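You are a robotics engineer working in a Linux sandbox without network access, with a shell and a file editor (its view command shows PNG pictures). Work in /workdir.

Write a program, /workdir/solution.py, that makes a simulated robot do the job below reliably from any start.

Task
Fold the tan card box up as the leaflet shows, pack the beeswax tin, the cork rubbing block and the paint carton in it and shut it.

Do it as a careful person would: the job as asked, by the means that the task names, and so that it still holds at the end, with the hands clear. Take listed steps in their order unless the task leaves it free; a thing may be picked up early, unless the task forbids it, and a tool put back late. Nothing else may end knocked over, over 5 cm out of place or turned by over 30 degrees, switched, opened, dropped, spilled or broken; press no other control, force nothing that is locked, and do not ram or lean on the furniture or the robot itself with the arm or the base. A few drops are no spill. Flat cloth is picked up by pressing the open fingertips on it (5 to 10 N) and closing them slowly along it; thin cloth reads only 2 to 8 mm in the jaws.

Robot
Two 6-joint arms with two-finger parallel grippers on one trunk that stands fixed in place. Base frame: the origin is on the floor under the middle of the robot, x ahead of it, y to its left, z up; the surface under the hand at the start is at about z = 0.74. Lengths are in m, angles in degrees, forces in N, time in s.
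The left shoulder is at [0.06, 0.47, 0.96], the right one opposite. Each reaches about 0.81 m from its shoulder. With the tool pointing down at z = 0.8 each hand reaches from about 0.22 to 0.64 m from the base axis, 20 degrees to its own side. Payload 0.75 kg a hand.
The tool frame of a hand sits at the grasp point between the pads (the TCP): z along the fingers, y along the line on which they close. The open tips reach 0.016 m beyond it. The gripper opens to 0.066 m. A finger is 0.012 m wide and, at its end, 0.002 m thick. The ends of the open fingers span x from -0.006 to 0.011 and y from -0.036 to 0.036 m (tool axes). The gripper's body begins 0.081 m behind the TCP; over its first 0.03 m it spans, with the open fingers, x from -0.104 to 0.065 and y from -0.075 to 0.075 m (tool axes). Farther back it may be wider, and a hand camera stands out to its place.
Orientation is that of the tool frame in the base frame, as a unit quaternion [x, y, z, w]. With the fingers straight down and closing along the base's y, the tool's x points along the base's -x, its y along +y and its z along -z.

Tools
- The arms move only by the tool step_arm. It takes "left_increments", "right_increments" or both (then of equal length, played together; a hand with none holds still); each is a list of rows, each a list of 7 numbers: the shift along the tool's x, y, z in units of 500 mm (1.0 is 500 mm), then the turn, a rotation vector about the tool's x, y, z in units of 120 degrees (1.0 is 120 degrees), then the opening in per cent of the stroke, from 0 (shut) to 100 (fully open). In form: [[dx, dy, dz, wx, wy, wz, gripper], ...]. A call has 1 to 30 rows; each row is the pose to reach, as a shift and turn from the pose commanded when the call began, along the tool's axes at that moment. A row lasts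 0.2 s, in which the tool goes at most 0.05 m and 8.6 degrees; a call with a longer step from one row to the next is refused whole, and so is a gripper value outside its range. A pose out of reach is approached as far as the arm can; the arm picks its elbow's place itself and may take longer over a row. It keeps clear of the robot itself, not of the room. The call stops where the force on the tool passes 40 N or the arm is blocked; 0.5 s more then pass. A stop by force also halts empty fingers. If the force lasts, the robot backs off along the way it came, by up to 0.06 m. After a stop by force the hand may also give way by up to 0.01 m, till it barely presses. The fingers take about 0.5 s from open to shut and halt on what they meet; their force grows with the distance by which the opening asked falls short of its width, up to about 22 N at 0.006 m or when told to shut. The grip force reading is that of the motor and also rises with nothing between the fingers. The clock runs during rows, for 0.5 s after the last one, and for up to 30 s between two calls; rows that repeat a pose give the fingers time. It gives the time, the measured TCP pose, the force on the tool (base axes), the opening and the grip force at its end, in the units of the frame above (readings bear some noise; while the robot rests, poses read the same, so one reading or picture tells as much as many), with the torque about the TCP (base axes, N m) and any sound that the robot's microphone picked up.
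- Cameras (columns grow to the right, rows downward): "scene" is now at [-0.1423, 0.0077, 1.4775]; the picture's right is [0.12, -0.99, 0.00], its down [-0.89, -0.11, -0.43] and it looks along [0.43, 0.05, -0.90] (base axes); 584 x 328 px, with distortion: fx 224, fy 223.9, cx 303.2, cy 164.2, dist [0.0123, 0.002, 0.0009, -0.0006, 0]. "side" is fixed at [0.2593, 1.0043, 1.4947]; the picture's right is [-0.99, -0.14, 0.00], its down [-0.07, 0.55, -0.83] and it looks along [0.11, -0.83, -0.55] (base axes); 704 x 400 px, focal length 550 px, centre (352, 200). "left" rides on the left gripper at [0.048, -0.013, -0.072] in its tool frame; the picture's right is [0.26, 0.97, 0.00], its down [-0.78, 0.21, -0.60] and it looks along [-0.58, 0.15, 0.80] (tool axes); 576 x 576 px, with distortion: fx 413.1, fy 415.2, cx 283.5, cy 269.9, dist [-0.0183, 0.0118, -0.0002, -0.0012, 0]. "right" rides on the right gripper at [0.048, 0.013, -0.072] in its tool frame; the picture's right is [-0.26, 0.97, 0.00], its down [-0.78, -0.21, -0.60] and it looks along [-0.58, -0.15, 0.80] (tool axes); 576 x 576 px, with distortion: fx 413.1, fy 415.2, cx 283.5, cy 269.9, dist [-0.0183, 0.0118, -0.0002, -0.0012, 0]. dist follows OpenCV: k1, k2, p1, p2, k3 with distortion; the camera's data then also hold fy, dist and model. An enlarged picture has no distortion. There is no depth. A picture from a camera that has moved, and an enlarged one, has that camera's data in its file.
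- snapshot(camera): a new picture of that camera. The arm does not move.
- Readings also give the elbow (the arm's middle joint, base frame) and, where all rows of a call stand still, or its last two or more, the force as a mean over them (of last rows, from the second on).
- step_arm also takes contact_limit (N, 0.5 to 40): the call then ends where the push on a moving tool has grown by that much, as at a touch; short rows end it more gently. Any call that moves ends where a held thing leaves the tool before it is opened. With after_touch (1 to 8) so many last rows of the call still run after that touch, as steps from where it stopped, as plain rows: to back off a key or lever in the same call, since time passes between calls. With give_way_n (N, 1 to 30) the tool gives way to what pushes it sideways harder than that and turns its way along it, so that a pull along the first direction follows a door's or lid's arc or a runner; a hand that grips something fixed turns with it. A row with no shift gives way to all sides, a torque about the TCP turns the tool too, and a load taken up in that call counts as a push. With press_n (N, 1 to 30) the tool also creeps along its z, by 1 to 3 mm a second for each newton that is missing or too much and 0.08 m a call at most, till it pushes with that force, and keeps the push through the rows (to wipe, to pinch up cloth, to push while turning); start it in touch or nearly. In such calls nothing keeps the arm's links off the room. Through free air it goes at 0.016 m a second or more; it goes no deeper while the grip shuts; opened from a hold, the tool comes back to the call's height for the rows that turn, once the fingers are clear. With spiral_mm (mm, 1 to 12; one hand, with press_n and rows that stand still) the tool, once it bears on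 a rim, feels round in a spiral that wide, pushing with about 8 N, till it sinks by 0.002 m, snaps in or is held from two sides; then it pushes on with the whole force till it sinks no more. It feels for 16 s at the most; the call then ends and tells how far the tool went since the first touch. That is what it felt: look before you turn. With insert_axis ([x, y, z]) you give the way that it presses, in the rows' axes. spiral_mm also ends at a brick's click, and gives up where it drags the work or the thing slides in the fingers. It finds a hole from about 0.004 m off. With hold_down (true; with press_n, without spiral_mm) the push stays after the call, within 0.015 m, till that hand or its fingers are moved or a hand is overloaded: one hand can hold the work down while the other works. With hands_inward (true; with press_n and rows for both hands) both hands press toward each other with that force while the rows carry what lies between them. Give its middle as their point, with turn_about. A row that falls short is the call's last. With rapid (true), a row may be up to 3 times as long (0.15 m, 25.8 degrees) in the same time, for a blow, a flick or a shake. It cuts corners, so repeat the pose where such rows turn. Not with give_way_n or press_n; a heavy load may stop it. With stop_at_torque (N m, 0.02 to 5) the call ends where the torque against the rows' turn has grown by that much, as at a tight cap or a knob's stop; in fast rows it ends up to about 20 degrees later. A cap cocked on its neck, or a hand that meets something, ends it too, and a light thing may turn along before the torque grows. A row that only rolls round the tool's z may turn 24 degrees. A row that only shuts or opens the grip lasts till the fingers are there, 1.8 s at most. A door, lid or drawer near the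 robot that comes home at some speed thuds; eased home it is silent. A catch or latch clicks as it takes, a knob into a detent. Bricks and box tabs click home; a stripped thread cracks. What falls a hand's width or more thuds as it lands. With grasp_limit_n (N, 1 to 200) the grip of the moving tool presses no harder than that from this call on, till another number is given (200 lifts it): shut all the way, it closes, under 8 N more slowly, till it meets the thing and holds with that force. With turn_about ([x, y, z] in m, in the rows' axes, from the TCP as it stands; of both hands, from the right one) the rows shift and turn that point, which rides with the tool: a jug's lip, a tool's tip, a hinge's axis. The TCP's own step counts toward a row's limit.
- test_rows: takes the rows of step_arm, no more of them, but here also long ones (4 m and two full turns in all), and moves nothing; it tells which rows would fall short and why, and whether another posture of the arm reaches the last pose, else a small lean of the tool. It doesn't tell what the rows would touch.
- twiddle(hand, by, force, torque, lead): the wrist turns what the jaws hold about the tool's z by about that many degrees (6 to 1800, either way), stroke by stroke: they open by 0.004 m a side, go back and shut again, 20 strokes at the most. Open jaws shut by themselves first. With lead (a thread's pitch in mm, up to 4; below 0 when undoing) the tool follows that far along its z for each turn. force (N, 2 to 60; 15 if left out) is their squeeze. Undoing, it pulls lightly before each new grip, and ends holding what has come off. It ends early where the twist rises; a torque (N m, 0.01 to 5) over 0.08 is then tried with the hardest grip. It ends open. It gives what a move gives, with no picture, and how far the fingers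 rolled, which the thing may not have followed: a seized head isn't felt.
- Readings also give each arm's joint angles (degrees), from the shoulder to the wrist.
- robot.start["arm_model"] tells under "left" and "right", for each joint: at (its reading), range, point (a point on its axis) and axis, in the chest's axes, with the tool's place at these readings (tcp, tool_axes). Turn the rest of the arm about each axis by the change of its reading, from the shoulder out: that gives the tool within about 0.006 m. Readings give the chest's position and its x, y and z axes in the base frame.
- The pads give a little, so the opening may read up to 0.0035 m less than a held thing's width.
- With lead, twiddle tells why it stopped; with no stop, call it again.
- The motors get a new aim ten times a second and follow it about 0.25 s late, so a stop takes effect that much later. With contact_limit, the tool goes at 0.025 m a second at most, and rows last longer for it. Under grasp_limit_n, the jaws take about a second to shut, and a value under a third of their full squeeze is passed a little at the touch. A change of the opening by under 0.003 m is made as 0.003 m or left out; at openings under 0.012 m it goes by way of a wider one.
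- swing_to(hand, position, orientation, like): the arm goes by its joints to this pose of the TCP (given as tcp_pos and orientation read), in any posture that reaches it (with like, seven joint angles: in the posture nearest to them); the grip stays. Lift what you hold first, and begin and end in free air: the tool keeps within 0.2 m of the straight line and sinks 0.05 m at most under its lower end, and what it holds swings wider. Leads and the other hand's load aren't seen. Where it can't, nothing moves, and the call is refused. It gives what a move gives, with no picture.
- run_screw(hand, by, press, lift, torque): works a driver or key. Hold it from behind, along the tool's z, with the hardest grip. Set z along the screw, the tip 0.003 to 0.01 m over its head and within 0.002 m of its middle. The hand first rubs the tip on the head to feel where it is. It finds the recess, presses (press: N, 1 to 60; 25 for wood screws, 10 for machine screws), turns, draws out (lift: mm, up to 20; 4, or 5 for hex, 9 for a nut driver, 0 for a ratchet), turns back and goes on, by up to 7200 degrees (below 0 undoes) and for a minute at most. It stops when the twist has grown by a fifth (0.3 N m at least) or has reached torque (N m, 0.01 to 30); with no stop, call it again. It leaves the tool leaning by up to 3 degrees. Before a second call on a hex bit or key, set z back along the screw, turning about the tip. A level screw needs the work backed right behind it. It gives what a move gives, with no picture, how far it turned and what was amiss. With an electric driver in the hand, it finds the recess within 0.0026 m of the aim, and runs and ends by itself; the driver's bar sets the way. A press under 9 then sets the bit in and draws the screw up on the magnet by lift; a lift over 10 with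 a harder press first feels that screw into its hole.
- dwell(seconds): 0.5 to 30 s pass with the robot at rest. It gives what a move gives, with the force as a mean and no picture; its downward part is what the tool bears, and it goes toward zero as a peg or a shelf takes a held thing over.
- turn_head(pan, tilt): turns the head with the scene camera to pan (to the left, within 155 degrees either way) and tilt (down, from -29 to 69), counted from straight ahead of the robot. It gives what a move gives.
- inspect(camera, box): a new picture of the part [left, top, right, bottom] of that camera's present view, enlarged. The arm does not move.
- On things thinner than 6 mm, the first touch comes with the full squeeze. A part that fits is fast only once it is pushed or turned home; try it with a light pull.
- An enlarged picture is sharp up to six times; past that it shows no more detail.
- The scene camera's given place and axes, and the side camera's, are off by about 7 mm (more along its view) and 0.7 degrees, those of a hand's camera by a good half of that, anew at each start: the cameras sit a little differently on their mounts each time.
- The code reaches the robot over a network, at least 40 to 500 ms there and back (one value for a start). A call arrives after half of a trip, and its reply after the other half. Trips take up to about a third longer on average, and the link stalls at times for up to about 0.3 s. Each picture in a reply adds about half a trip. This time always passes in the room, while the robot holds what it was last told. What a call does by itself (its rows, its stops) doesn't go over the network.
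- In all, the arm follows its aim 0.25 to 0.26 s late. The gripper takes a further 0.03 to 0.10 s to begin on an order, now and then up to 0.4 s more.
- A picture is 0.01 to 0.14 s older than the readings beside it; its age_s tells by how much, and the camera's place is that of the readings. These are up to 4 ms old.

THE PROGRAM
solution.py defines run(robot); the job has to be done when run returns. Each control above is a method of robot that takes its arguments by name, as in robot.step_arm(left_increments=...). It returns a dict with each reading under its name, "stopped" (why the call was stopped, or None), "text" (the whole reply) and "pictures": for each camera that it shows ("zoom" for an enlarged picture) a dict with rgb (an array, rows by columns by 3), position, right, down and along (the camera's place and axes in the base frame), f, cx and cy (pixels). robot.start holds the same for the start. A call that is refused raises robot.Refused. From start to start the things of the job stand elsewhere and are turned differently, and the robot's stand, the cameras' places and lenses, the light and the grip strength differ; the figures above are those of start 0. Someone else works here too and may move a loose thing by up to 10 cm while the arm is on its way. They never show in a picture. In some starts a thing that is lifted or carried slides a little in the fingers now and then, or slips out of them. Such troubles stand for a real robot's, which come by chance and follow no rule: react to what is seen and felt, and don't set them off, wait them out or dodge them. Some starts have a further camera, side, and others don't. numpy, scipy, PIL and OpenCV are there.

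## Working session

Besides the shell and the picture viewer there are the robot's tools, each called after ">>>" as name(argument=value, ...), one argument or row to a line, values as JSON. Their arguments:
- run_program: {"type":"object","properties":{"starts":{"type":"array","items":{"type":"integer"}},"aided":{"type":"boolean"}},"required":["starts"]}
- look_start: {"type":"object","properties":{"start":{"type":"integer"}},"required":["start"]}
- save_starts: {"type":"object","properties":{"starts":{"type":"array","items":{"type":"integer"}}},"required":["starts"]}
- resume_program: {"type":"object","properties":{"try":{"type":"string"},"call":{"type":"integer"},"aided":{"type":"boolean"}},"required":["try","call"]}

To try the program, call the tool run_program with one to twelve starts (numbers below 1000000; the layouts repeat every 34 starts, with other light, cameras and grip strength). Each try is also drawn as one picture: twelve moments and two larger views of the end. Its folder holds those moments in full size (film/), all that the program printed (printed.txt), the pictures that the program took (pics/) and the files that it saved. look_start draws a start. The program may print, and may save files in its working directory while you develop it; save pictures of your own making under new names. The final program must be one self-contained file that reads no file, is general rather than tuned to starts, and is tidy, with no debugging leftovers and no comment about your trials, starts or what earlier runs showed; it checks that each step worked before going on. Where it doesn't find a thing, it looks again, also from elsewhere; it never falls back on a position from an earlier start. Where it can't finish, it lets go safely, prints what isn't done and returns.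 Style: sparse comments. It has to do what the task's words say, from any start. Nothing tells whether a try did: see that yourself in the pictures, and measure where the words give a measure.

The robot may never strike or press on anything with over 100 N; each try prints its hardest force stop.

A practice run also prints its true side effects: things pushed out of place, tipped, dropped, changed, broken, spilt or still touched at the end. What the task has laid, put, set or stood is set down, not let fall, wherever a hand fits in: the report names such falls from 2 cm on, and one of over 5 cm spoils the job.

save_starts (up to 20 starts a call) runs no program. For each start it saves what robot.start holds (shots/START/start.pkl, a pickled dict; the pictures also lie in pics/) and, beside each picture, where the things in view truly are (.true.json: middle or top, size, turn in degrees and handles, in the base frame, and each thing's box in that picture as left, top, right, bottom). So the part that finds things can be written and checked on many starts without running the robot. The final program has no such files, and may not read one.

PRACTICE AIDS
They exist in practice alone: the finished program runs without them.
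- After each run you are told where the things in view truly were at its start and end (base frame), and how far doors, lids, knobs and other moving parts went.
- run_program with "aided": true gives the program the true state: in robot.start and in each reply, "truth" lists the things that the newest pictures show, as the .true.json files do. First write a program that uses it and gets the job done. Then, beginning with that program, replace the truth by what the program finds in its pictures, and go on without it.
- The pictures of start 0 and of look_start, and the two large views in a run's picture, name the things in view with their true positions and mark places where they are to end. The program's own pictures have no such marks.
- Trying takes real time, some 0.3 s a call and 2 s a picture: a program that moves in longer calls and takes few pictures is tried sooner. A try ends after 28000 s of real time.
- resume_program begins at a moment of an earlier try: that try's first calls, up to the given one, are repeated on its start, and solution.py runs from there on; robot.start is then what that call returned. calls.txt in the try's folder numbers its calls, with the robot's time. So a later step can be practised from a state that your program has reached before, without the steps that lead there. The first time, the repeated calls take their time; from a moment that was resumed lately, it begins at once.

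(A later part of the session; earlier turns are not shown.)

```bash
cd /workdir && cat src/d_rig.py src/f_job.py
```

```text
def tool(look, point=0.0, lean=0.0):
    """Tool axes: its camera faces the bearing `look`, its fingers lean toward the bearing `point`."""
    R = rot(EZ, look) @ np.diag([-1.0, 1, -1])
    return rot(vec(*polar(1, point - 90), 0), lean) @ R


class Rig:
    """Moves the fingertips along paths given in the base frame."""

    def __init__(self, robot):
        self.robot = robot
        self.arms = {h: Arm(h, robot.start) for h in HANDS}
        self.reply = robot.start

    def take(self, reply):
        self.reply = reply
        for arm in self.arms.values():
            arm.read(reply)

    def path(self, hand, *stations, step=25.0, turn=6.0):
        """Straight lines through stations (tip, axes, gap, force); what is None stays as it was."""
        arm = self.arms[hand]
        (p, R), gap, out = arm.goal, arm.gap, []
        for station in stations:
            p1, R1, gap1, force = (*station, None, None, None)[:4]
            p1, R1 = p if p1 is None else p1, R if R1 is None else R1
            gap = gap if gap1 is None else gap1
            w = logm(R.T @ R1)
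            n = max(1, int(np.ceil(max(np.linalg.norm(p1 - p) / step, np.degrees(np.linalg.norm(w)) / turn))))
            out += [(p + (p1 - p) * k / n, R @ expm(w * k / n), gap, force) for k in range(1, n + 1)]
            p, R = p1, R1
        return out

    def send(self, aims, **options):
        count = max(map(len, aims.values()))
        aims = {h: a + a[-1:] * (count - len(a)) for h, a in aims.items()}
        last, rows = {h: (*self.arms[h].aim, self.arms[h].gap) for h in aims}, []
        for k in range(count):
            turns = {h: logm(last[h][1].T @ aims[h][k][1]) for h in aims}
            n = 1 + int(max(max(np.linalg.norm(aims[h][k][0] - last[h][0]) / 48,
                                np.degrees(np.linalg.norm(turns[h])) / 8.3) for h in aims))
            for t in np.arange(1, n + 1) / n:
                rows.append({h: (last[h][0] + (aims[h][k][0] - last[h][0]) * t,
                                 last[h][1] @ expm(turns[h] * t), aims[h][k][2]) for h in aims})
            last = rows[-1]
        for k in range(0, len(rows), 30):
            part, call = rows[k:k + 30], {}
            for h in aims:
                p0, R0 = self.arms[h].aim
                call[h + "_increments"] = [
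                    [*(R0.T @ (p - p0) / 500).tolist(), *(np.degrees(logm(R0.T @ R)) / 120).tolist(),
                     float(np.clip(gap / STROKE * 100, 0, 100))] for p, R, gap in (row[h] for row in part)]
            self.take(self.robot.step_arm(**call, **options))
            for h in aims:
                self.arms[h].aim, self.arms[h].gap = part[-1][h][:2], part[-1][h][2]
            if self.reply["stopped"]:
                for h in aims:
                    self.arms[h].aim = self.arms[h].reading
                    self.arms[h].goal = self.arms[h].pose()
                if "contact_limit" in options:
                    return False
                raise Stopped(self.reply["stopped"][:90])
        return True

    def play(self, paths, **options):
        aims = {h: self.arms[h].aims(path) for h, path in paths.items()}
        for h, path in paths.items():
            self.arms[h].goal = path[-1][:2]
        return self.send(aims, **options)

    def move(self, hand, *stations, step=25.0, turn=6.0, **options):
        return self.play({hand: self.path(hand, *stations, step=step, turn=turn)}, **options)

    def miss(self, hand):
        arm = self.arms[hand]
        return arm.pose()[0] - arm.goal[0]

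    def settle(self, hand, within=1.5, tries=3):
        """In free air: correct what the friction left over."""
        arm = self.arms[hand]
        for _ in range(tries):
            if np.linalg.norm(self.miss(hand)) < within:
                break
            short = arm.wanted - arm.q
            lagging = (short * arm.way > 0) & (np.abs(arm.way) > 0.6)
            arm.bias = np.clip(arm.bias + 0.6 * np.clip(short, -0.005, 0.005) * lagging, -0.008, 0.008)
            self.move(hand, (None,))

    def insist(self, hand, way, force):
        """Against a load: push on by what the hand is still short of its goal."""
        arm = self.arms[hand]
        goal, extra = arm.goal, 0
        for _ in range(3):
            self.take(self.robot.dwell(seconds=1))
            short = (goal[0] - arm.pose()[0]) @ way
            if short < 1 or extra > 5:
                break
            extra += min(short, 4)
            self.move(hand, (goal[0] + extra * way, None, None, force * way))
        arm.goal = goal

    def look(self, camera):
        return View(self.robot.snapshot(camera=camera)["pictures"][camera])


class Job:
    def __init__(self, robot):
        self.rig = Rig(robot)
        self.survey = Survey(self.rig)
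        self.box = None
        self.holder = None

    def park(self, *hands):
        paths = {}
        for h in hands:
            tip = self.rig.arms[h].goal[0]
            side = 1 if h == "left" else -1
            paths[h] = self.rig.path(h, (vec(tip[0], tip[1], max(tip[2], TABLE + 130)),),
                                     (vec(320, side * 400, 970), tool(-side * 40)), step=40, turn=8)
        self.rig.play(paths)

    def calibrate(self):
        rig, survey = self.rig, self.survey
        box = guess = survey.find_blank()
        if box is None:
            raise Failed("the box's blank was not found")
        edges = box.edges(survey.blank)
        view = survey.zoom(edges[0])
        view.pose = view.align(edges, (6, 3, 2))[0]
        views = [("scene", view)]
        for hand, side in (("left", 1), ("right", -1)):
            for x, y, z, look, point, lean in ((-40, 110, 190, -50, 0, 0), (-50, 60, 120, 25, -90, 25),
                                               (30, 150, 110, -130, -150, 25), (0, 120, 90, -85, -90, 10),
                                               (-10, 30, 130, 80, -60, 40), (-70, 40, 100, -20, 0, 20)):
                tip = vec(min(box.x, 340) + x, side * max(side * box.y + y - 20, -40 + y), TABLE + z)
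                rig.move(hand, (tip, tool(side * look, side * point, lean), STROKE), step=40, turn=8)
                view = survey.hand_view(hand)
                first = not any(name == hand for name, _ in views)
                turns = [(0, 0, 0)] + first * [(0.05, 0, 0), (-0.05, 0, 0), (0, 0.05, 0), (0, -0.05, 0)]
                pose, count = max((view.align(edges, (50, 30, 20, 12, 8, 5, 3), t) for t in turns), key=lambda r: r[1])
                print(hand, count)
                if count > 70:
                    view.pose = pose
                    views.append((hand, view))
                    if first:
                        self.readjust(views, box, guess)
            self.park(hand)
        self.box, shares = survey.adjust(views, box, guess)
        print(guess, self.box, np.round(shares, 2))

    def readjust(self, views, box, guess):
        self.survey.adjust(views, box, guess)

    def at(self, point, R, grip=(5, 0, 0), gap=None, force=None):
        """A station that puts the tool's point `grip` on a point of the box frame."""
        R = self.box.R @ R
        force = None if force is None else self.box.R @ np.asarray(force, float)
        return self.box.world(point) - R @ np.asarray(grip, float), R, gap, force

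    def spot(self, hand, grip=(5, 0, 0)):
        """Where a point of the tool is in the box frame."""
        p, R = self.rig.arms[hand].pose()
        return self.box.local(p + R @ np.asarray(grip, float))

    def hold(self, hand, push=(0, 0, 0), force=17):
        """Press the box's floor on the table with the open fingertips, ready for a push that is to come."""
        rig, side = self.rig, 1 if hand == "left" else -1
        if self.holder != hand:
            self.release()
            point, R = vec(0, 40 * side, CARD), tool(90 * side, -90 * side, 33)
            if np.linalg.norm(self.spot(hand) - point) > 45:
                rig.move(hand, self.at(point + 90 * EZ, R, (0, 0, 0), 45), step=40, turn=8)
            rig.move(hand, self.at(point + 7 * EZ, R, (0, 0, 0), 45), step=15)
            rig.move(hand, self.at(point - EZ, R, (0, 0, 0), force=-force * EZ), step=3)
            self.holder = hand
        tip = rig.arms[hand].pose()[0]
        rig.move(hand, (tip - 2 * EZ, None, None, -self.box.R @ np.asarray(push, float) - force * EZ))

    def release(self):
        if self.holder:
            self.rise(self.holder, 20)
            self.holder = None

    def rise(self, hand, height=70):
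        tip = self.rig.arms[hand].pose()[0]
        self.rig.move(hand, (tip + 5 * EZ,), (tip + height * EZ,))

    def drag(self, place, force=15):
        hand, box = self.holder, self.box
        p, R = self.rig.arms[hand].pose()
        goal = place.world(box.local(p))
        push = force * (0.4 * unit(goal - p) - EZ)
        self.rig.move(hand, (p - EZ, R, None, push), (goal - EZ, place.R @ box.R.T @ R, None, push), step=12, turn=3)
        self.box = place
        self.release()
        self.relocate()

    def relocate(self):
        angles = {name: self.angle(name) for name in CREASES}
        view = self.survey.zoom(self.box.world(np.vstack(slabs(angles))) * 1.0)
        angles = {name: self.angle(name) for name in CREASES}
        record(self, view, angles)
        box, share = self.survey.track(view, self.box, angles, (), (20, 12, 8, 5, 3, 2))
        said(self, box, share)
        self.box = box

    def pry(self, hand, panel, edge, upright, angle, press=21, shove=4, squeeze=8.5):
        """One fingertip stands beside the crease while the other drags the panel's edge up."""
        rig, arm, out = self.rig, self.rig.arms[hand], CREASES[panel][1]
        edge, half = vec(*edge, 0), vec(0, np.sign(upright[:, 1] @ out) / 2, 0)
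        outer, inner, down = 5 * EX + STROKE * half, 5 * EX - STROKE * half, -press * EZ

        def leaned(by):
            return rot(np.cross(out, EZ), by) @ upright

        self.release()
        self.relocate()
        spot = edge + 3.5 * out
        rig.move(hand, self.at(spot + 75 * EZ, leaned(-4.5), outer, STROKE), step=40, turn=8)
        rig.move(hand, self.at(spot + 6 * EZ, leaned(-4.5), outer), step=15)
        rig.settle(hand)
        rig.move(hand, self.at(spot - 2 * EZ, leaned(-4.5), outer, force=-5 * EZ), step=3)
        level = (self.spot(hand, outer)[2] + CARD - 1) * EZ
        rig.move(hand, self.at(spot - STROKE * out + level, leaned(-2.6), inner, force=down))
        rig.move(hand, *[(None, None, 48, down)] * 6, grasp_limit_n=squeeze)
        foot, chord = self.spot(hand, 5 * EX - arm.width * half) * (1, 1, 0) + level, arm.width * out

        def station(a, wider, lift=0, force=None):
            span = folded(panel, edge, {panel: a}) - edge + chord - CARD * EZ
            gap, lean = np.linalg.norm(span), np.degrees(np.arctan2(span[2], span @ out))
            return self.at(foot + lift * EZ, leaned(lean), 5 * EX - gap * half, min(gap + wider, STROKE), force)

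        rig.move(hand, *[station(a, -12, 0, down - shove * self.box.R @ out) for a in np.r_[2:10:3, 12:angle + 1:4]])
        log(self, hand, 'up from %.0f ff%.0f' % (chord @ out, arm.grip))
        rig.take(rig.robot.dwell(seconds=6 if angle > 15 else 0.5))
        rig.move(hand, station(angle, 0, 1), station(angle, 0, 5), station(0.75 * angle, 8, 8), station(0.5 * angle, 8, 13),
                 grasp_limit_n=200)
        tip = arm.goal[0]
        rig.move(hand, (tip + 10 * self.box.R @ out + 15 * EZ,), (tip + 20 * self.box.R @ out + 50 * EZ, self.box.R @ leaned(5)))
        self.relocate()

    def curl(self, hand, panel, edge, upright, over, press=16):
        """Bend a raised panel further by closing the fingers, one of which stands on its parent."""
        rig, (_, out, distance) = self.rig, CREASES[panel]
        edge, half = vec(*edge, 0), vec(0, np.sign(upright[:, 1] @ out) / 2, 0)
        foot = edge - (edge @ out - distance + 33) * out + CARD * EZ
        start = self.angle(panel)

        def station(a, lift=0, force=0, wider=0):
            span = folded(panel, edge - 11 * out, {panel: a}) - foot
            gap, lean = np.linalg.norm(span), np.degrees(np.arctan2(span[2], span @ out))
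            R = rot(np.cross(out, EZ), min(lean, 54)) @ upright
            gap = min(gap + wider, STROKE)
            return self.at(foot + lift * EZ, R, 5 * EX - gap * half, gap - (force > 0) * 1.5, -force * EZ)

        rig.move(hand, station(start - 20, 60, wider=20), step=40, turn=8)
        rig.move(hand, station(start - 20, 5, wider=20))
        rig.settle(hand)
        rig.move(hand, station(start - 20, -1, press, 20))
        log(self, hand, 'seat')
        for a in np.linspace(start, over, 5)[1:]:
            rig.move(hand, *[station(b, -1, press) for b in (a - 12, a)])
            log(self, hand, 'a%d' % a)
        rig.take(rig.robot.dwell(seconds=10))
        log(self, hand, 'held')
        rig.move(hand, *[station(a, 4, 0, 3) for a in np.linspace(over, 60, 7)], station(60, 60, 0, 10))
        log(self, hand, 'off')

    def raise_side(self, name, over=146):
        rig, out = self.rig, CREASES[name][1]
        s, y = out[0], 60
        upright, grip = tool(90, -90, 15), (0, -33 * s, 0)
        for _ in range(3):
            if self.angle(name) > 7:
                break
            self.pry("left", name, (140.3 * s, y), tool(90), 40)
        self.hold("right", -3 * out)
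        self.relocate()

        def station(angle, force=0, off=0):
            lean = 16 if s > 0 else np.interp(angle, (25, 60), (4, 16))
            pad = rot(EY, s * (lean + 6)) @ EZ
            if angle < 84 - lean:
                corner = folded(name, (140.3 * s, y, -off), {name: angle})
                point = corner - min(12, max(corner[2] - 1, 0)) * pad + off * out
            else:
                point = folded(name, (128.3 * s, y, -off), {name: angle})
            push = rot(EY, -s * angle) @ (EZ - out * (angle < 45)) * force
            return self.at(point, rot(EY, s * lean) @ upright, grip, force=push)

        start = self.angle(name)
        tip, R, _, _ = station(start, off=4)
        rig.move("left", (tip + 45 * EZ, R), (tip, R))
        rig.settle("left")
        rig.move("left", *[station(a, 4) for a in np.linspace(start, over, 14)])
        rig.insist("left", self.box.R @ rot(EY, -s * over) @ EZ, 4)
        rig.take(rig.robot.dwell(seconds=12))
        log(self, "left", 'held')
        rig.move("left", *[station(a, off=3) for a in np.linspace(over - 10, 70, 8)])
        self.rise("left", 40)
        log(self, "left", 'back')

    def fold_ear(self, hand, name, over=146):
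        """Push low on the ear, so that it folds and its side does not."""
        rig, (side, out, distance) = self.rig, CREASES[name]
        s, way = CREASES[side][1][0], out[1]
        self.hold(HANDS[hand == "left"])
        self.relocate()
        upright, slope = tool(90 * way, -90 * way, 18), self.angle(side)

        def station(a, off=0, lift=0):
            point = folded(name, (106 * s, way * (distance + 44), -off), {side: slope, name: a})
            lean = np.interp(a, (60, 130), (95 - slope if s > 0 else 7, -22))
            point[2] = 14 + lift + max(0, -lean) * 0.2
            gap = np.interp(a, (90, 125), (40, 12))
            return self.at(point, rot(EY, s * lean) @ upright, (10, -s * way * gap / 2, 0), gap)

        start = min(self.angle(name), 60) - 3
        rig.move(hand, station(start, 10, 55), step=40, turn=8)
        rig.move(hand, station(start, 10))
        rig.settle(hand)
        rig.move(hand, *[station(a) for a in np.linspace(start, over, 15)])
        rig.take(rig.robot.dwell(seconds=10))
        log(self, hand, 'held')
        rig.move(hand, *[station(a, 3) for a in np.linspace(over - 10, 75, 6)], station(75, 3, 55))
        log(self, hand, 'back')

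    def fold_front(self):
        rig = self.rig
        for _ in range(3):
            if self.angle("top") + self.angle("inner") + 2 * self.angle("front") > 7:
                break
            self.pry("left", "inner", (0, 188.7), tool(0), 44)
        self.hold("right", -3 * EY)
        self.relocate()

        def station(front, bend, off=0, force=0):
            angles, way = {"front": front, "top": bend, "inner": bend}, front + 2 * bend
            lean = np.interp(way, (70, 130, 180, 225, 265), (42, 35, 30, 12, 0))
            if way < 115 - lean:
                corner = folded("inner", (0, 188.7, -off), angles)
                point = corner - min(12, max(corner[2] - 2, 0)) * (rot(EX, 25 - lean) @ EZ) + off * EY
            else:
                point = folded("inner", (0, 176.7, -off), angles)
            gap = min(np.interp(way, (60, 110, 160, 180), (0, 60, 60, 50)),
                      STROKE if way < 150 else (np.interp(bend, (45, 65), (91.5, 88.5)) - point[1]) / np.cos(np.radians(lean)))
            push = rot(EX, way) @ (EZ - EY * (way < 50)) * force
            return self.at(point, rot(EX, -lean) @ tool(0), (5, -gap / 2 - np.interp(way, (150, 200), (1.5, 0)), 0), gap, push)

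        front, bend = self.angle("front"), (self.angle("top") + self.angle("inner")) / 2
        tip, R, gap, _ = station(front, bend, 5)
        rig.move("left", (tip + 40 * EZ + 10 * EY, R, gap), (tip, R), step=30, turn=8)
        rig.settle("left")
        log(self, "left", 'under')
        for part in np.array_split(np.c_[np.linspace(front, 88, 12), np.linspace(bend, 18, 12)], 1):
            rig.move("left", *[station(f, b, force=2.5) for f, b in part])
            log(self, "left", 'front %s' % part[-1])
        for part in np.array_split(np.linspace(22, 90, 18), 6):
            rig.move("left", *[station(90, b, force=4 * (b < 45)) for b in part])
            log(self, "left", 'bend %s' % part[-1])
        rig.move("left", *[(None, None, 0)] * 3)
        log(self, "left", 'pinched')
        rig.look("left")
        rig.move("left", *[(None, None, 30)] * 2)
        log(self, "left", 'open')
        self.rise("left", 80)
```

```bash
cd /workdir && cat src/c_vision.py src/e_survey.py
```

```text
class View:
    """An undistorted picture with its camera's pose."""

    def __init__(self, pic):
        self.f = vec(pic["f"], pic.get("fy", pic["f"]))
        self.c = vec(pic["cx"], pic["cy"])
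        self.rgb = np.ascontiguousarray(pic["rgb"])
        if pic.get("dist") is not None:
            K = np.array([[self.f[0], 0, self.c[0]], [0, self.f[1], self.c[1]], [0, 0, 1]])
            self.rgb = cv2.undistort(self.rgb, K, vec(*pic["dist"]))
        axes = np.column_stack([pic["right"], pic["down"], pic["along"]])
        self.given = vec(*pic["position"]) * 1000, Rotation.from_matrix(axes).as_matrix()
        self.pose = self.given
        im = cv2.GaussianBlur(self.rgb.astype(np.float32), (0, 0), 0.8)
        top = im.max(2)
        self.tan = im[..., 0] - im[..., 2]
        grey = ((top - im.min(2) < 0.24 * top) | (top < 25)).astype(np.uint8)
        self.hidden = cv2.dilate(cv2.morphologyEx(grey, cv2.MORPH_OPEN, np.ones((11, 11))), np.ones((7, 7)))

    def pixels(self, P, pose=None):
        p, R = pose or self.pose
        d = (np.atleast_2d(P) - p) @ R
        return self.c + self.f * d[:, :2] / np.maximum(d[:, 2:], 1)

    def on_plane(self, uv, z):
        p, R = self.pose
        uv = np.atleast_2d(uv)
        rays = np.c_[(uv - self.c) / self.f, np.ones(len(uv))] @ R.T
        return p + rays * ((z - p[2]) / rays[:, 2:])

    def sample(self, image, uv, outside, order=1):
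        return map_coordinates(image, [uv[..., 1], uv[..., 0]], order=order, cval=outside)

    def across(self, edges, pose=None):
        """The pixels of edge points, and the edges' normals in the picture."""
        P, T, N = edges
        u = self.pixels(P, pose)
        t = self.pixels(P + T, pose) - u
        n = self.pixels(P + N, pose) - u
        t /= np.linalg.norm(t, axis=1, keepdims=True) + 1e-9
        n -= t * (n * t).sum(1, keepdims=True)
        return u, n / (np.linalg.norm(n, axis=1, keepdims=True) + 1e-9)

    def silhouette(self, box, angles, skip=()):
        """The edges, in the box frame, at which the folded box stands out against the table."""
        mask = np.zeros(self.tan.shape, np.uint8)
        for slab in slabs(angles):
            cv2.fillConvexPoly(mask, cv2.convexHull(np.int32(self.pixels(box.world(slab)) * 16)), 1, shift=4)
        P, T = map(np.vstack, zip(*(folded_rim(panel, angles, z) for panel in PANELS if panel not in skip
                                    for z in (0, CARD))))
        N = np.cross(T, P - box.local(self.pose[0]))
        N /= np.linalg.norm(N, axis=1, keepdims=True)
        edges = np.array([np.r_[P, P], np.r_[T, T], np.r_[N, -N]])
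        u, n = self.across(box.edges(edges))
        free = [self.sample(mask, u + n * k, 1, 0) == 0 for k in (1.6, 3, 5)]
        return edges[:, np.all(free, 0)]

    def find_edges(self, edges, reach, pose=None):
        """Where the card ends near these edge points: their indices, pixels and normals."""
        (p, R), P = pose or self.pose, edges[0]
        u, n = self.across(edges, pose)
        s = np.arange(-reach - 1, reach + 1.01, 0.5)
        S = u[:, None] + n[:, None] * s[None, :, None]
        v, hidden = self.sample(self.tan, S, np.nan), self.sample(self.hidden, S, 1, 0)
        g = np.nan_to_num(v[:, :-4] - v[:, 4:]) * (hidden[:, 2:-2] == 0)
        i, k = np.arange(len(P)), g.argmax(1)
        ok = (g[i, k] > 10) & (k > 0) & (k < g.shape[1] - 1) & ((P - p) @ R[:, 2] > 30)
        k = np.clip(k, 1, g.shape[1] - 2)
        bend = np.minimum(g[i, k - 1] - 2 * g[i, k] + g[i, k + 1], -1e-6)
        off = s[2:-2][k] + np.clip(0.25 * (g[i, k - 1] - g[i, k + 1]) / bend, -0.5, 0.5)
        return i[ok], (u + n * off[:, None])[ok], n[ok]

    def align(self, edges, reaches, turn=(0, 0, 0)):
        """The camera pose that lays the edge points on the picture, and how many fit."""
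        p, R = self.pose
        pivot = p + 100 * R[:, 2]

        def moved(x):
            Q = expm(R @ x[3:])
            return pivot + Q @ (p - pivot) + x[:3], Q @ R

        x = np.r_[0.0, 0, 0, turn]
        for reach in reaches:
            i, uv, n = self.find_edges(edges, reach, moved(x))
            weight = max(reach / 8, 0.5) / vec(8, 8, 8, 0.06, 0.06, 0.06)
            fit = least_squares(
                lambda y: np.r_[((self.pixels(edges[0][i], moved(y)) - uv) * n).sum(1), y * weight], x,
                loss="cauchy", f_scale=max(reach / 6, 0.7), x_scale=[1] * 3 + [0.01] * 3, max_nfev=12)
            x = fit.x
        return moved(x), int((np.abs(fit.fun[:-6]) < 1).sum())


def colour_masks(rgb):
    r, g, b = np.moveaxis(rgb.astype(np.float32) + 1, -1, 0)
    return (r > 1.3 * b) & (r > 1.03 * g) & (r < 1.55 * g) & (r > 45), (g > 1.15 * r) & (b > r * 0.95)


class Survey:
    """Finds the blank and uses it as the target that ties cameras and arms together."""

    def __init__(self, rig):
        self.rig = rig
        self.blank = blank_edges()
        self.head_fix = np.zeros(6)
        self.head = None

    def aim_head(self, pan=0, tilt=52):
        self.rig.take(self.rig.robot.turn_head(pan=pan, tilt=tilt))
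        self.head = self.rig.look("scene")

    def fixed(self, pose, fix):
        p, R = pose
        return p + R @ fix[:3], R @ expm(fix[3:])

    def zoom(self, points):
        """An enlarged head camera picture that takes in these points."""
        uv = self.head.pixels(points)
        height, width = self.head.rgb.shape[:2]
        half = max(np.ptp(uv[:, 0]) + 12, (np.ptp(uv[:, 1]) + 12) * width / height, width / 6) / 2
        half = vec(half, half * height / width)
        middle = (uv.min(0) + uv.max(0)) / 2
        box = np.clip(np.r_[middle - half, middle + half], 0, (width, height) * 2)
        view = View(self.rig.robot.inspect(camera="scene", box=[int(v) for v in box])["pictures"]["zoom"])
        view.pose = self.fixed(view.given, self.head_fix)
        return view

    def table_view(self):
        return self.zoom([(x, y, TABLE) for x in (200, 700) for y in (-500, 430)])

    def search(self, view, angles, near=None):
        """The rough place at which the box's shape best explains the picture."""
        xs, ys = np.arange(0, 760, 3.0), np.arange(-660, 560, 3.0)
        grid = np.stack([*np.meshgrid(xs, ys, indexing="ij"), np.full((len(xs), len(ys)), TABLE)], -1)
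        uv = view.pixels(grid.reshape(-1, 3)).reshape(len(xs), len(ys), 2).astype(np.float32)
        card, table = (m.astype(np.float32) for m in colour_masks(cv2.remap(view.rgb, uv, None, cv2.INTER_LINEAR)))
        near, reach, swing = (near, 130, 30) if near else (Place(335, 0, 0), 260, 60)
        far = np.linalg.norm(grid - near.o, axis=2) > reach
        best, parts = (-1, None), slabs(angles)
        for yaw in near.yaw + np.arange(-swing, swing + 1, 3):
            inside = np.zeros((251, 251), np.uint8)
            for slab in parts:
                shadow = view.on_plane(view.pixels(Place(near.x, near.y, yaw).world(slab)), TABLE) - near.o
                cv2.fillConvexPoly(inside, cv2.convexHull(np.int32(shadow[:, 1::-1] / 3 + 125.5)), 1)
            outer = np.float32(cv2.dilate(inside, np.ones((9, 9))) - inside)
            inner = np.float32(inside - cv2.erode(inside, np.ones((9, 9))))
            score = cv2.filter2D(card - table, -1, 0.3 * inner / inner.sum() + 0.2 * np.float32(inside) / inside.sum())
            score += cv2.filter2D(table - 0.5 * card, -1, 0.5 * outer / outer.sum()) - far
            i, j = np.unravel_index(score.argmax(), score.shape)
            if score[i, j] > best[0]:
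                best = score[i, j], Place(xs[i], ys[j], yaw)
        return best[1]

    def track(self, view, box, angles, skip=(), reaches=(8, 5, 3, 2)):
        """The box's place from its outline, and the share of the outline in view that fits."""
        x, edges = vec(box.x, box.y, box.yaw), view.silhouette(box, angles, skip)
        for reach in reaches:
            i, uv, n = view.find_edges(Place(*x).edges(edges), reach)
            if len(i) < 30:
                return box, 0
            fit = least_squares(lambda y: ((view.pixels(Place(*y).world(edges[0, i])) - uv) * n).sum(1), x,
                                loss="cauchy", f_scale=max(reach / 5, 0.7))
            x = fit.x
        shown = view.sample(view.hidden, view.pixels(Place(*x).world(edges[0])), 1, 0) == 0
        return Place(*x), np.sum(np.abs(fit.fun) < 1.2) / max(shown.sum(), 60)

    def find_blank(self):
        view = self.table_view()
        box, share = self.track(view, self.search(view, {}), {})
        return box if share > 0.4 else None

    def hand_pose(self, arm, shot, calib):
        q, lever, offset, turn = shot
        tip, R, _ = arm.true_fk(q, calib, lever)
        return tip + R @ (offset + calib[9:12]), R @ expm(calib[12:]) @ turn

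    def hand_view(self, hand):
        arm, view = self.rig.arms[hand], self.rig.look(hand)
        p, R, J = arm.fk(arm.q)
        view.shot = arm.q, J[2], R.T @ (view.given[0] - p) - TIP * EZ, R.T @ view.given[1]
        view.pose = self.hand_pose(arm, view.shot, arm.calib)
        return view

    def adjust(self, views, box, guess):
        """Joint offsets, camera mounts and the blank's place that agree with all pictures."""
        arms = self.rig.arms
        arm_spread = np.r_[np.radians([1, 1.2, 1.5, 2.5, 2.5, 2.5, 2, 2, 2]), 3, 3, 3, [0.005] * 3]
        spread = np.r_[arm_spread, arm_spread, 5, 5, 7, [0.01] * 3, 10, 10, 1]
        prior = np.r_[np.zeros(36), guess.x, guess.y, guess.yaw]
        part = {"left": slice(0, 15), "right": slice(15, 30), "scene": slice(30, 36)}

        def pose(name, view, x):
            if name == "scene":
                return self.fixed(view.given, x[part[name]])
            return self.hand_pose(arms[name], view.shot, x[part[name]])

        def misfit(k, x):
            (name, view), (i, uv, n) = views[k], found[k]
            return ((view.pixels(Place(*x[36:]).world(self.blank[0, i]), pose(name, view, x)) - uv) * n).sum(1)

        found = [v.find_edges(box.edges(self.blank), 3) for _, v in views]
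        x = np.r_[arms["left"].calib, arms["right"].calib, self.head_fix, box.x, box.y, box.yaw]
        for scale in (50, 10, 3, 1, 1, 1):
            H, g = np.eye(39), (x - prior) / spread
            for k, (name, _) in enumerate(views):
                r, J = misfit(k, x), np.zeros((len(found[k][0]), 39))
                for j in np.r_[part[name], 36:39]:
                    J[:, j] = (misfit(k, x + 0.01 * spread * np.eye(39)[j]) - r) / 0.01
                w = 0.06 / (1 + (r / scale) ** 2)
                H, g = H + J.T @ (J * w[:, None]), g + J.T @ (w * r)
            x = x - spread * np.linalg.solve(H, g)
        arms["left"].calib, arms["right"].calib, self.head_fix = x[:15], x[15:30], x[30:36]
        return Place(*x[36:]), [float(np.mean(np.abs(misfit(k, x)) < 1.5)) for k in range(len(views))]
```

```bash
cd /workdir && cat devkit.py exp.py build.py dry.py p.sh last.sh
```

```text
import pickle,base64,copy,traceback,time
np.set_printoptions(precision=1,suppress=True,linewidth=200)
SHORT={'left side':'LS','right side':'RS','left front ear':'LFE','right front ear':'RFE','left back ear':'LBE','right back ear':'RBE','front wall':'FW','wall top':'WT','inner wall':'IW','back wall':'BW','lid':'LID','lid flap':'FL','left lid wing':'LW','right lid wing':'RW'}
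def tr(r): return {t['name']:t for t in r.get('truth') or []}
SAID={}
def tstr(r,full=False):
    t=tr(r); b=t.get('tan card box'); d={}
    if b: d['box']='%d,%d,%d,%.0f%s'%(*[round(v*1000) for v in b['centre']],(b['yaw']%360)-180,' TILT%s'%b['tilt'] if b.get('tilt') else '')
    d.update({v:'%d'%round(t['tan card box '+k]['now']) for k,v in SHORT.items() if 'tan card box '+k in t})
    out=' '.join('%s=%s'%(k,v) for k,v in d.items() if (v!='0' if full else SAID.get(k,'0')!=v)); SAID.update(d)
    return out
KNOWN={}
class Counted:
    def __init__(s,robot,n): s._r=robot; s.n=n; s.start=robot.start; s.Refused=robot.Refused; s.last=robot.start
    def __getattr__(s,k):
        def f(**kw):
            s.n+=1; s.last=getattr(s._r,k)(**kw); KNOWN.update(tr(s.last))
            for key in s.last:
                if 'sound' in key or 'heard' in key: print('   SOUND',key,s.last[key])
            return s.last
        return f
def pl(v): return ('Place',v.x,v.y,v.yaw) if isinstance(v,Place) else type(v)(pl(x) for x in v) if type(v) in(tuple,list) else {k:pl(x) for k,x in v.items()} if type(v) is dict else v
def unpl(v): return Place(*v[1:]) if type(v) is tuple and v and isinstance(v[0],str) and v[0]=='Place' else type(v)(unpl(x) for x in v) if type(v) in(tuple,list) else {k:unpl(x) for k,x in v.items()} if type(v) is dict else v
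def plain(o,skip): return {k:pl(v) for k,v in o.__dict__.items() if k not in skip and not callable(v)}
def unplain(o,d):
    for k,v in d.items(): setattr(o,k,unpl(v))
def checkpoint(job,name):
    job.rig.take(job.rig.robot.dwell(seconds=0.5))
    sv=job.survey
    ck=dict(known=KNOWN,calls=job.rig.robot.n,name=name,job=plain(job,('rig','survey')),arms={h:plain(a,()) for h,a in job.rig.arms.items()},survey=plain(sv,('rig','head','blank')),
            head=sv.head and dict(f=sv.head.f,c=sv.head.c,given=sv.head.given,pose=sv.head.pose,shape=sv.head.rgb.shape))
    pickle.dump(ck,open(f'ck_{name}.pkl','wb')); print('== checkpoint',name,ck['calls'],'t%.0f'%job.rig.reply['clock'],tstr(job.rig.reply,True))
def make(robot):
    if STATE is None: return Job(Counted(robot,0)),None
    ck=pickle.loads(base64.b64decode(STATE))
    KNOWN.update(ck.get('known',{})); job=Job.__new__(Job); rig=job.rig=Rig.__new__(Rig); rig.robot=Counted(robot,ck['calls']); rig.arms={}; rig.reply=robot.start
    for h in HANDS: rig.arms[h]=Arm.__new__(Arm); unplain(rig.arms[h],ck['arms'][h])
    job.survey=Survey(rig); unplain(job.survey,ck['survey']); job.holder='right'; unplain(job,ck['job'])
    v=job.survey.head=View.__new__(View); v.__dict__.update(ck['head']); v.rgb=np.zeros(v.shape,np.uint8)
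    return job,ck['name']
def log(job,h,tag=''):
    a=job.rig.arms[h]; r=job.rig.reply
    f=lambda v:','.join('%d'%round(x) for x in v); print(tag,h[0],f(job.box.local(a.goal[0])),'m',f(job.rig.miss(h)@job.box.R),'w%.0f'%a.width,'F',f(np.array(r[h+'_contact_force'])@job.box.R),tstr(r))
def shot(job,pts=None,cam='side'):
    b=job.box; pts=b.world(pts if pts is not None else [(x,y,z) for x in(-150,150) for y in(-200,200) for z in(0,100)])
    if cam=='scene': return job.survey.zoom(pts)
    if not hasattr(job.rig,'side'): job.rig.side=job.rig.look('side')
    uv=job.rig.side.pixels(pts); m=(uv.min(0)+uv.max(0))/2; hw=max(np.ptp(uv[:,0]),np.ptp(uv[:,1])*1.76,118)/2; hw=vec(hw,hw/1.76)
    job.rig.robot.inspect(camera='side',box=[int(v) for v in np.clip(np.r_[m-hw,m+hw],0,(704,400)*2)])
def run(robot):
    job,at=make(robot)
    try: experiment(job,at)
    except Failed as e: print('FAILED',e,[f'{f.name}:{f.lineno}' for f in traceback.extract_tb(e.__traceback__)][1:4],tstr(job.rig.reply))
    except Exception: traceback.print_exc(file=__import__('sys').stdout)
    pickle.dump(REC,open('rec.pkl','wb')); print('\n'*1500)
def jerr(job,h):
    a=job.rig.arms[h]; q=a.q.copy()
    for _ in range(8):
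        p,R,J=a.fk(q); q=q+np.linalg.solve(J,np.r_[a.aim[0]-p,logm(a.aim[1]@R.T)])
    r=job.rig.reply
    return dict(aim=q,q=a.q.copy(),J=a.fk(a.q)[2],w=np.r_[r[h+'_contact_force'],r[h+'_torque']])
REC=[]
_send=Rig.send
def send(self,aims,**o):
    q0={h:self.arms[h].q.copy() for h in aims}; ok=_send(self,aims,**o)
    class J: rig=self
    if ok:
        for h in aims: REC.append(dict(jerr(J,h),h=h,q0=q0[h],way=self.arms[h].way.copy(),want=self.arms[h].wanted if hasattr(self.arms[h],'wanted') else None,bias=self.arms[h].bias.copy(),tip=self.arms[h].pose()[0]))
    return ok
Rig.send=send

LONG={'far':'left','near':'right'}
FULL={'front':'front wall','top':'wall top','inner':'inner wall','back':'back wall','lid':'lid','flap':'lid flap'}
def true_name(n):
    if n in FULL: return 'tan card box '+FULL[n]
    a,b=n.split(' ',1); return 'tan card box %s %s'%(LONG[a],'lid wing' if b=='wing' else b)
def true_angle(job,n): return KNOWN.get(true_name(n),{}).get('now',0)
Job.angle=true_angle

NREC=[0]
def record(job,view,angles=None,tag=''):
    NREC[0]+=1
    pickle.dump(dict(jpg=cv2.imencode('.png',view.rgb)[1],f=view.f,c=view.c,pose=view.pose,box=pl(job.box),angles={n:true_angle(job,n) for n in CREASES},truth=dict(KNOWN),seen=list(tr(job.rig.robot.last)),tag=tag),open('view%02d.pkl'%NREC[0],'wb'))

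def said(job,box,share):
    b=KNOWN.get('tan card box'); t=tstr(job.rig.reply)
    e=np.array([box.x-b['centre'][0]*1000,box.y-b['centre'][1]*1000,(box.yaw-b['yaw'])%360-180]) if b else 0*EX
    if share<0.7 or np.abs(e-getattr(job,'off',e)).max()>2.0 or not hasattr(job,'off'): print('reloc',box,'err',e,'%.2f'%share,t)
    elif t: print('   ',t)
    if not hasattr(job,'off'): job.off=e
def experiment(job,at):
    for k in ((17,4,9.5),(22,0,9.5),(22,4,9.5),(17,0,6.5),(22,0,7),(22,4,7),(19,4,8)): 
        print(k,end=' '); job.pry('left','far side',(140.3,60),tool(90),12,*k)
"""build.py exp.py [run checkpoint] : assemble a development solution.py"""
import sys,glob,pickle,base64
src=''.join(open(f).read() for f in sorted(glob.glob('/workdir/src/*.py')))
state=None
if len(sys.argv)>3:
    run=glob.glob(f'/workdir/runs/{sys.argv[2]}*')[0]
    ck=pickle.load(open(f'{run}/ck_{sys.argv[3]}.pkl','rb')); state=base64.b64encode(pickle.dumps(ck)).decode()
    print('try',run.split('/')[-1],'call',ck['calls'])
open('/workdir/solution.py','w').write(src+'\nSTATE=%r\n'%state+open('/workdir/devkit.py').read()+open(sys.argv[1]).read())
"""Dry run of solution.py on an ideal robot: catches errors, prints clearances."""
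import runpy,pickle,sys,os,io,contextlib,numpy as np,itertools
from scipy.spatial import cKDTree
from scipy.spatial.transform import Rotation
os.makedirs('/tmp/dry',exist_ok=True); os.chdir('/tmp/dry')
src=open('/workdir/solution.py').read(); S={'__name__':'sol'}; exec(compile(src,'solution.py','exec'),S)
start=pickle.load(open(f'/workdir/shots/{sys.argv[1] if len(sys.argv)>1 else 4}/start.pkl','rb'))
def block(x,y,h,d=7):
    g=[np.linspace(a,b,max(2,int((b-a)/d)+1)) for a,b in(x,y,h)]
    P=np.array(list(itertools.product(*g))); m=np.zeros(len(P),bool)
    for k in range(3): m|=(P[:,k]==g[k][0])|(P[:,k]==g[k][-1])
    return P[m]*(1,1,-1)
def cloud(hand,gap):
    s=-1 if hand=='left' else 1
    B=[block((-25,25),(-77,77),(90,115)),block((-37,30),(-40,40),(90,115)),block((30,65),(s*13-22,s*13+22),(85,107)),block((-117,-65),(-25,25),(108,153)),block((-65,-30),(-20,20),(115,135)),block((-30,30),(-35,35),(115,225))]
    F=[(x,sg*(gap/2+y),-h) for sg in(1,-1) for h in np.arange(0,90,4) for x in np.linspace(np.interp(h,(0,50,70,90),(0,-20,-27,-27)),np.interp(h,(0,50,70,90),(10,21,31,31)),5) for y in(min(h*.105,8),min(1.5+h*.47,36))]
    return np.vstack(B),np.array(F)
class Refused(Exception): pass
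class Fake:
    Refused=Refused
    def __init__(s): s.start=dict(start); s.job=None; s.n=0
    def reply(s):
        r=dict(start); r['stopped']=None; r['truth']=[]; r['text']=''
        for h,a in s.job.rig.arms.items():
            q=getattr(a,'wanted',a.q); p,R,_=a.fk(q)
            r[h+'_tcp_pos']=p/1000; r[h+'_orientation']=Rotation.from_matrix(R).as_quat(); r[h+'_joint angles']=np.insert(np.degrees(q),2,0); r[h+'_gripper_width']=(a.gap+(5 if 40<a.gap<60 and a.gap!=45 else 0))/1000; r[h+'_finger_force']=10.*(a.gap<60)
        return r
    def __getattr__(s,k):
        def f(**kw):
            r=s.reply(); r['pictures']={**start['pictures'],'zoom':start['pictures']['scene']}; return r
        return f
fake=Fake(); _make=S['make']
def make(r):
    job,at=_make(r); fake.job=job; return job,at
S['make']=make
def arm_pts(a,q):
    R,t,pts=np.eye(3),np.zeros(3),[]
    for ax,c,d in zip(a.axes,a.points,q-a.at):
        pts.append(R@c+t); Q=S['expm'](ax*d); t,R=t+R@(c-Q@c),R@Q
    return np.vstack([np.linspace(pts[2],pts[4],20)])
BAD={}
_play=S['Rig'].play
def play(self,paths,**o):
    n=max(map(len,paths.values())); worst={}; qs={h:a.q for h,a in self.arms.items()}
    for k in range(n):
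        C={}
        for h,a in self.arms.items():
            tip,R,gap=paths[h][min(k,len(paths[h])-1)][:3] if h in paths else (*a.goal,a.gap)
            qs[h],miss=a.ik(tip,R,qs[h]); B,F=cloud(h,gap); C[h]=(B@R.T+tip,F@R.T+tip,arm_pts(a,qs[h]))
            if h in paths:
                A=np.vstack(C[h][:2])
                for key,v in(('deck',np.maximum(A[:,0]-177,A[:,2]-830).min()),('table',C[h][0][:,2].min()-740),('reach',25-miss*20),('elbow',np.degrees(np.abs(np.c_[qs[h],qs[h]]-a.range).min())+10)): worst[h[0]+key]=min(worst.get(h[0]+key,999),v)
        L,Rr=np.vstack(C['left'][:2]),np.vstack(C['right'][:2])
        d=min(cKDTree(L).query(Rr)[0].min(),cKDTree(L).query(C['right'][2])[0].min()-32,cKDTree(Rr).query(C['left'][2])[0].min()-32)
        worst['hands']=min(worst.get('hands',999),d)
    bad={k:round(float(v)) for k,v in worst.items() if v<15}
    if bad:
        import traceback
        key=' '.join([f'{f.name}:{f.lineno}' for f in traceback.extract_stack() if f.filename=='solution.py' and f.name not in('run','move')][-3:])
        for k,v in bad.items(): BAD.setdefault(key,{})[k]=min(v,BAD.get(key,{}).get(k,99))
    return _play(self,paths,**o)
S['Rig'].play=play
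S['Survey'].track=lambda self,view,box,*a:(box,0.9)
S['record']=lambda *a,**k:None
CNT={}
def ang(job,n):
    CNT[n]=CNT.get(n,0)+1
    return 0 if CNT[n]==1 and sys._getframe(1).f_code.co_name in('raise_side','fold_front') or ' ear' in n else 88 if 'side' in n and sys._getframe(1).f_code.co_name!='raise_side' else 16
S['Job'].angle=ang
exec(open('/workdir/drystubs.py').read(),S) if os.path.exists('/workdir/drystubs.py') else 0
out=io.StringIO()
with contextlib.redirect_stdout(out): S['run'](fake)
t=out.getvalue().strip()
print(t[t.index('FAILED'):] if 'FAILED' in t else t[t.index('Traceback'):][-900:] if 'Traceback' in t else 'dry ok, %d lines'%len(t.splitlines()))

for k,v in BAD.items(): print(' !',v,k)
#!/bin/bash
# print the log of the newest run (or the one given)
d=$(ls -d /workdir/runs/${1:-0}* | tail -1); echo $d; grep -v '^$' $d/printed.txt | cut -c1-${2:-190}
#!/bin/bash
# montage of the newest run's pictures: cols width pattern [run]
d=$(ls -d /workdir/runs/${4:-0}* | tail -1); python3 /workdir/mont.py $1 $2 $(ls $d/pics/*.png | grep -v '/000_' | grep -E "${3:-.}" | tail -${N:-30})
```

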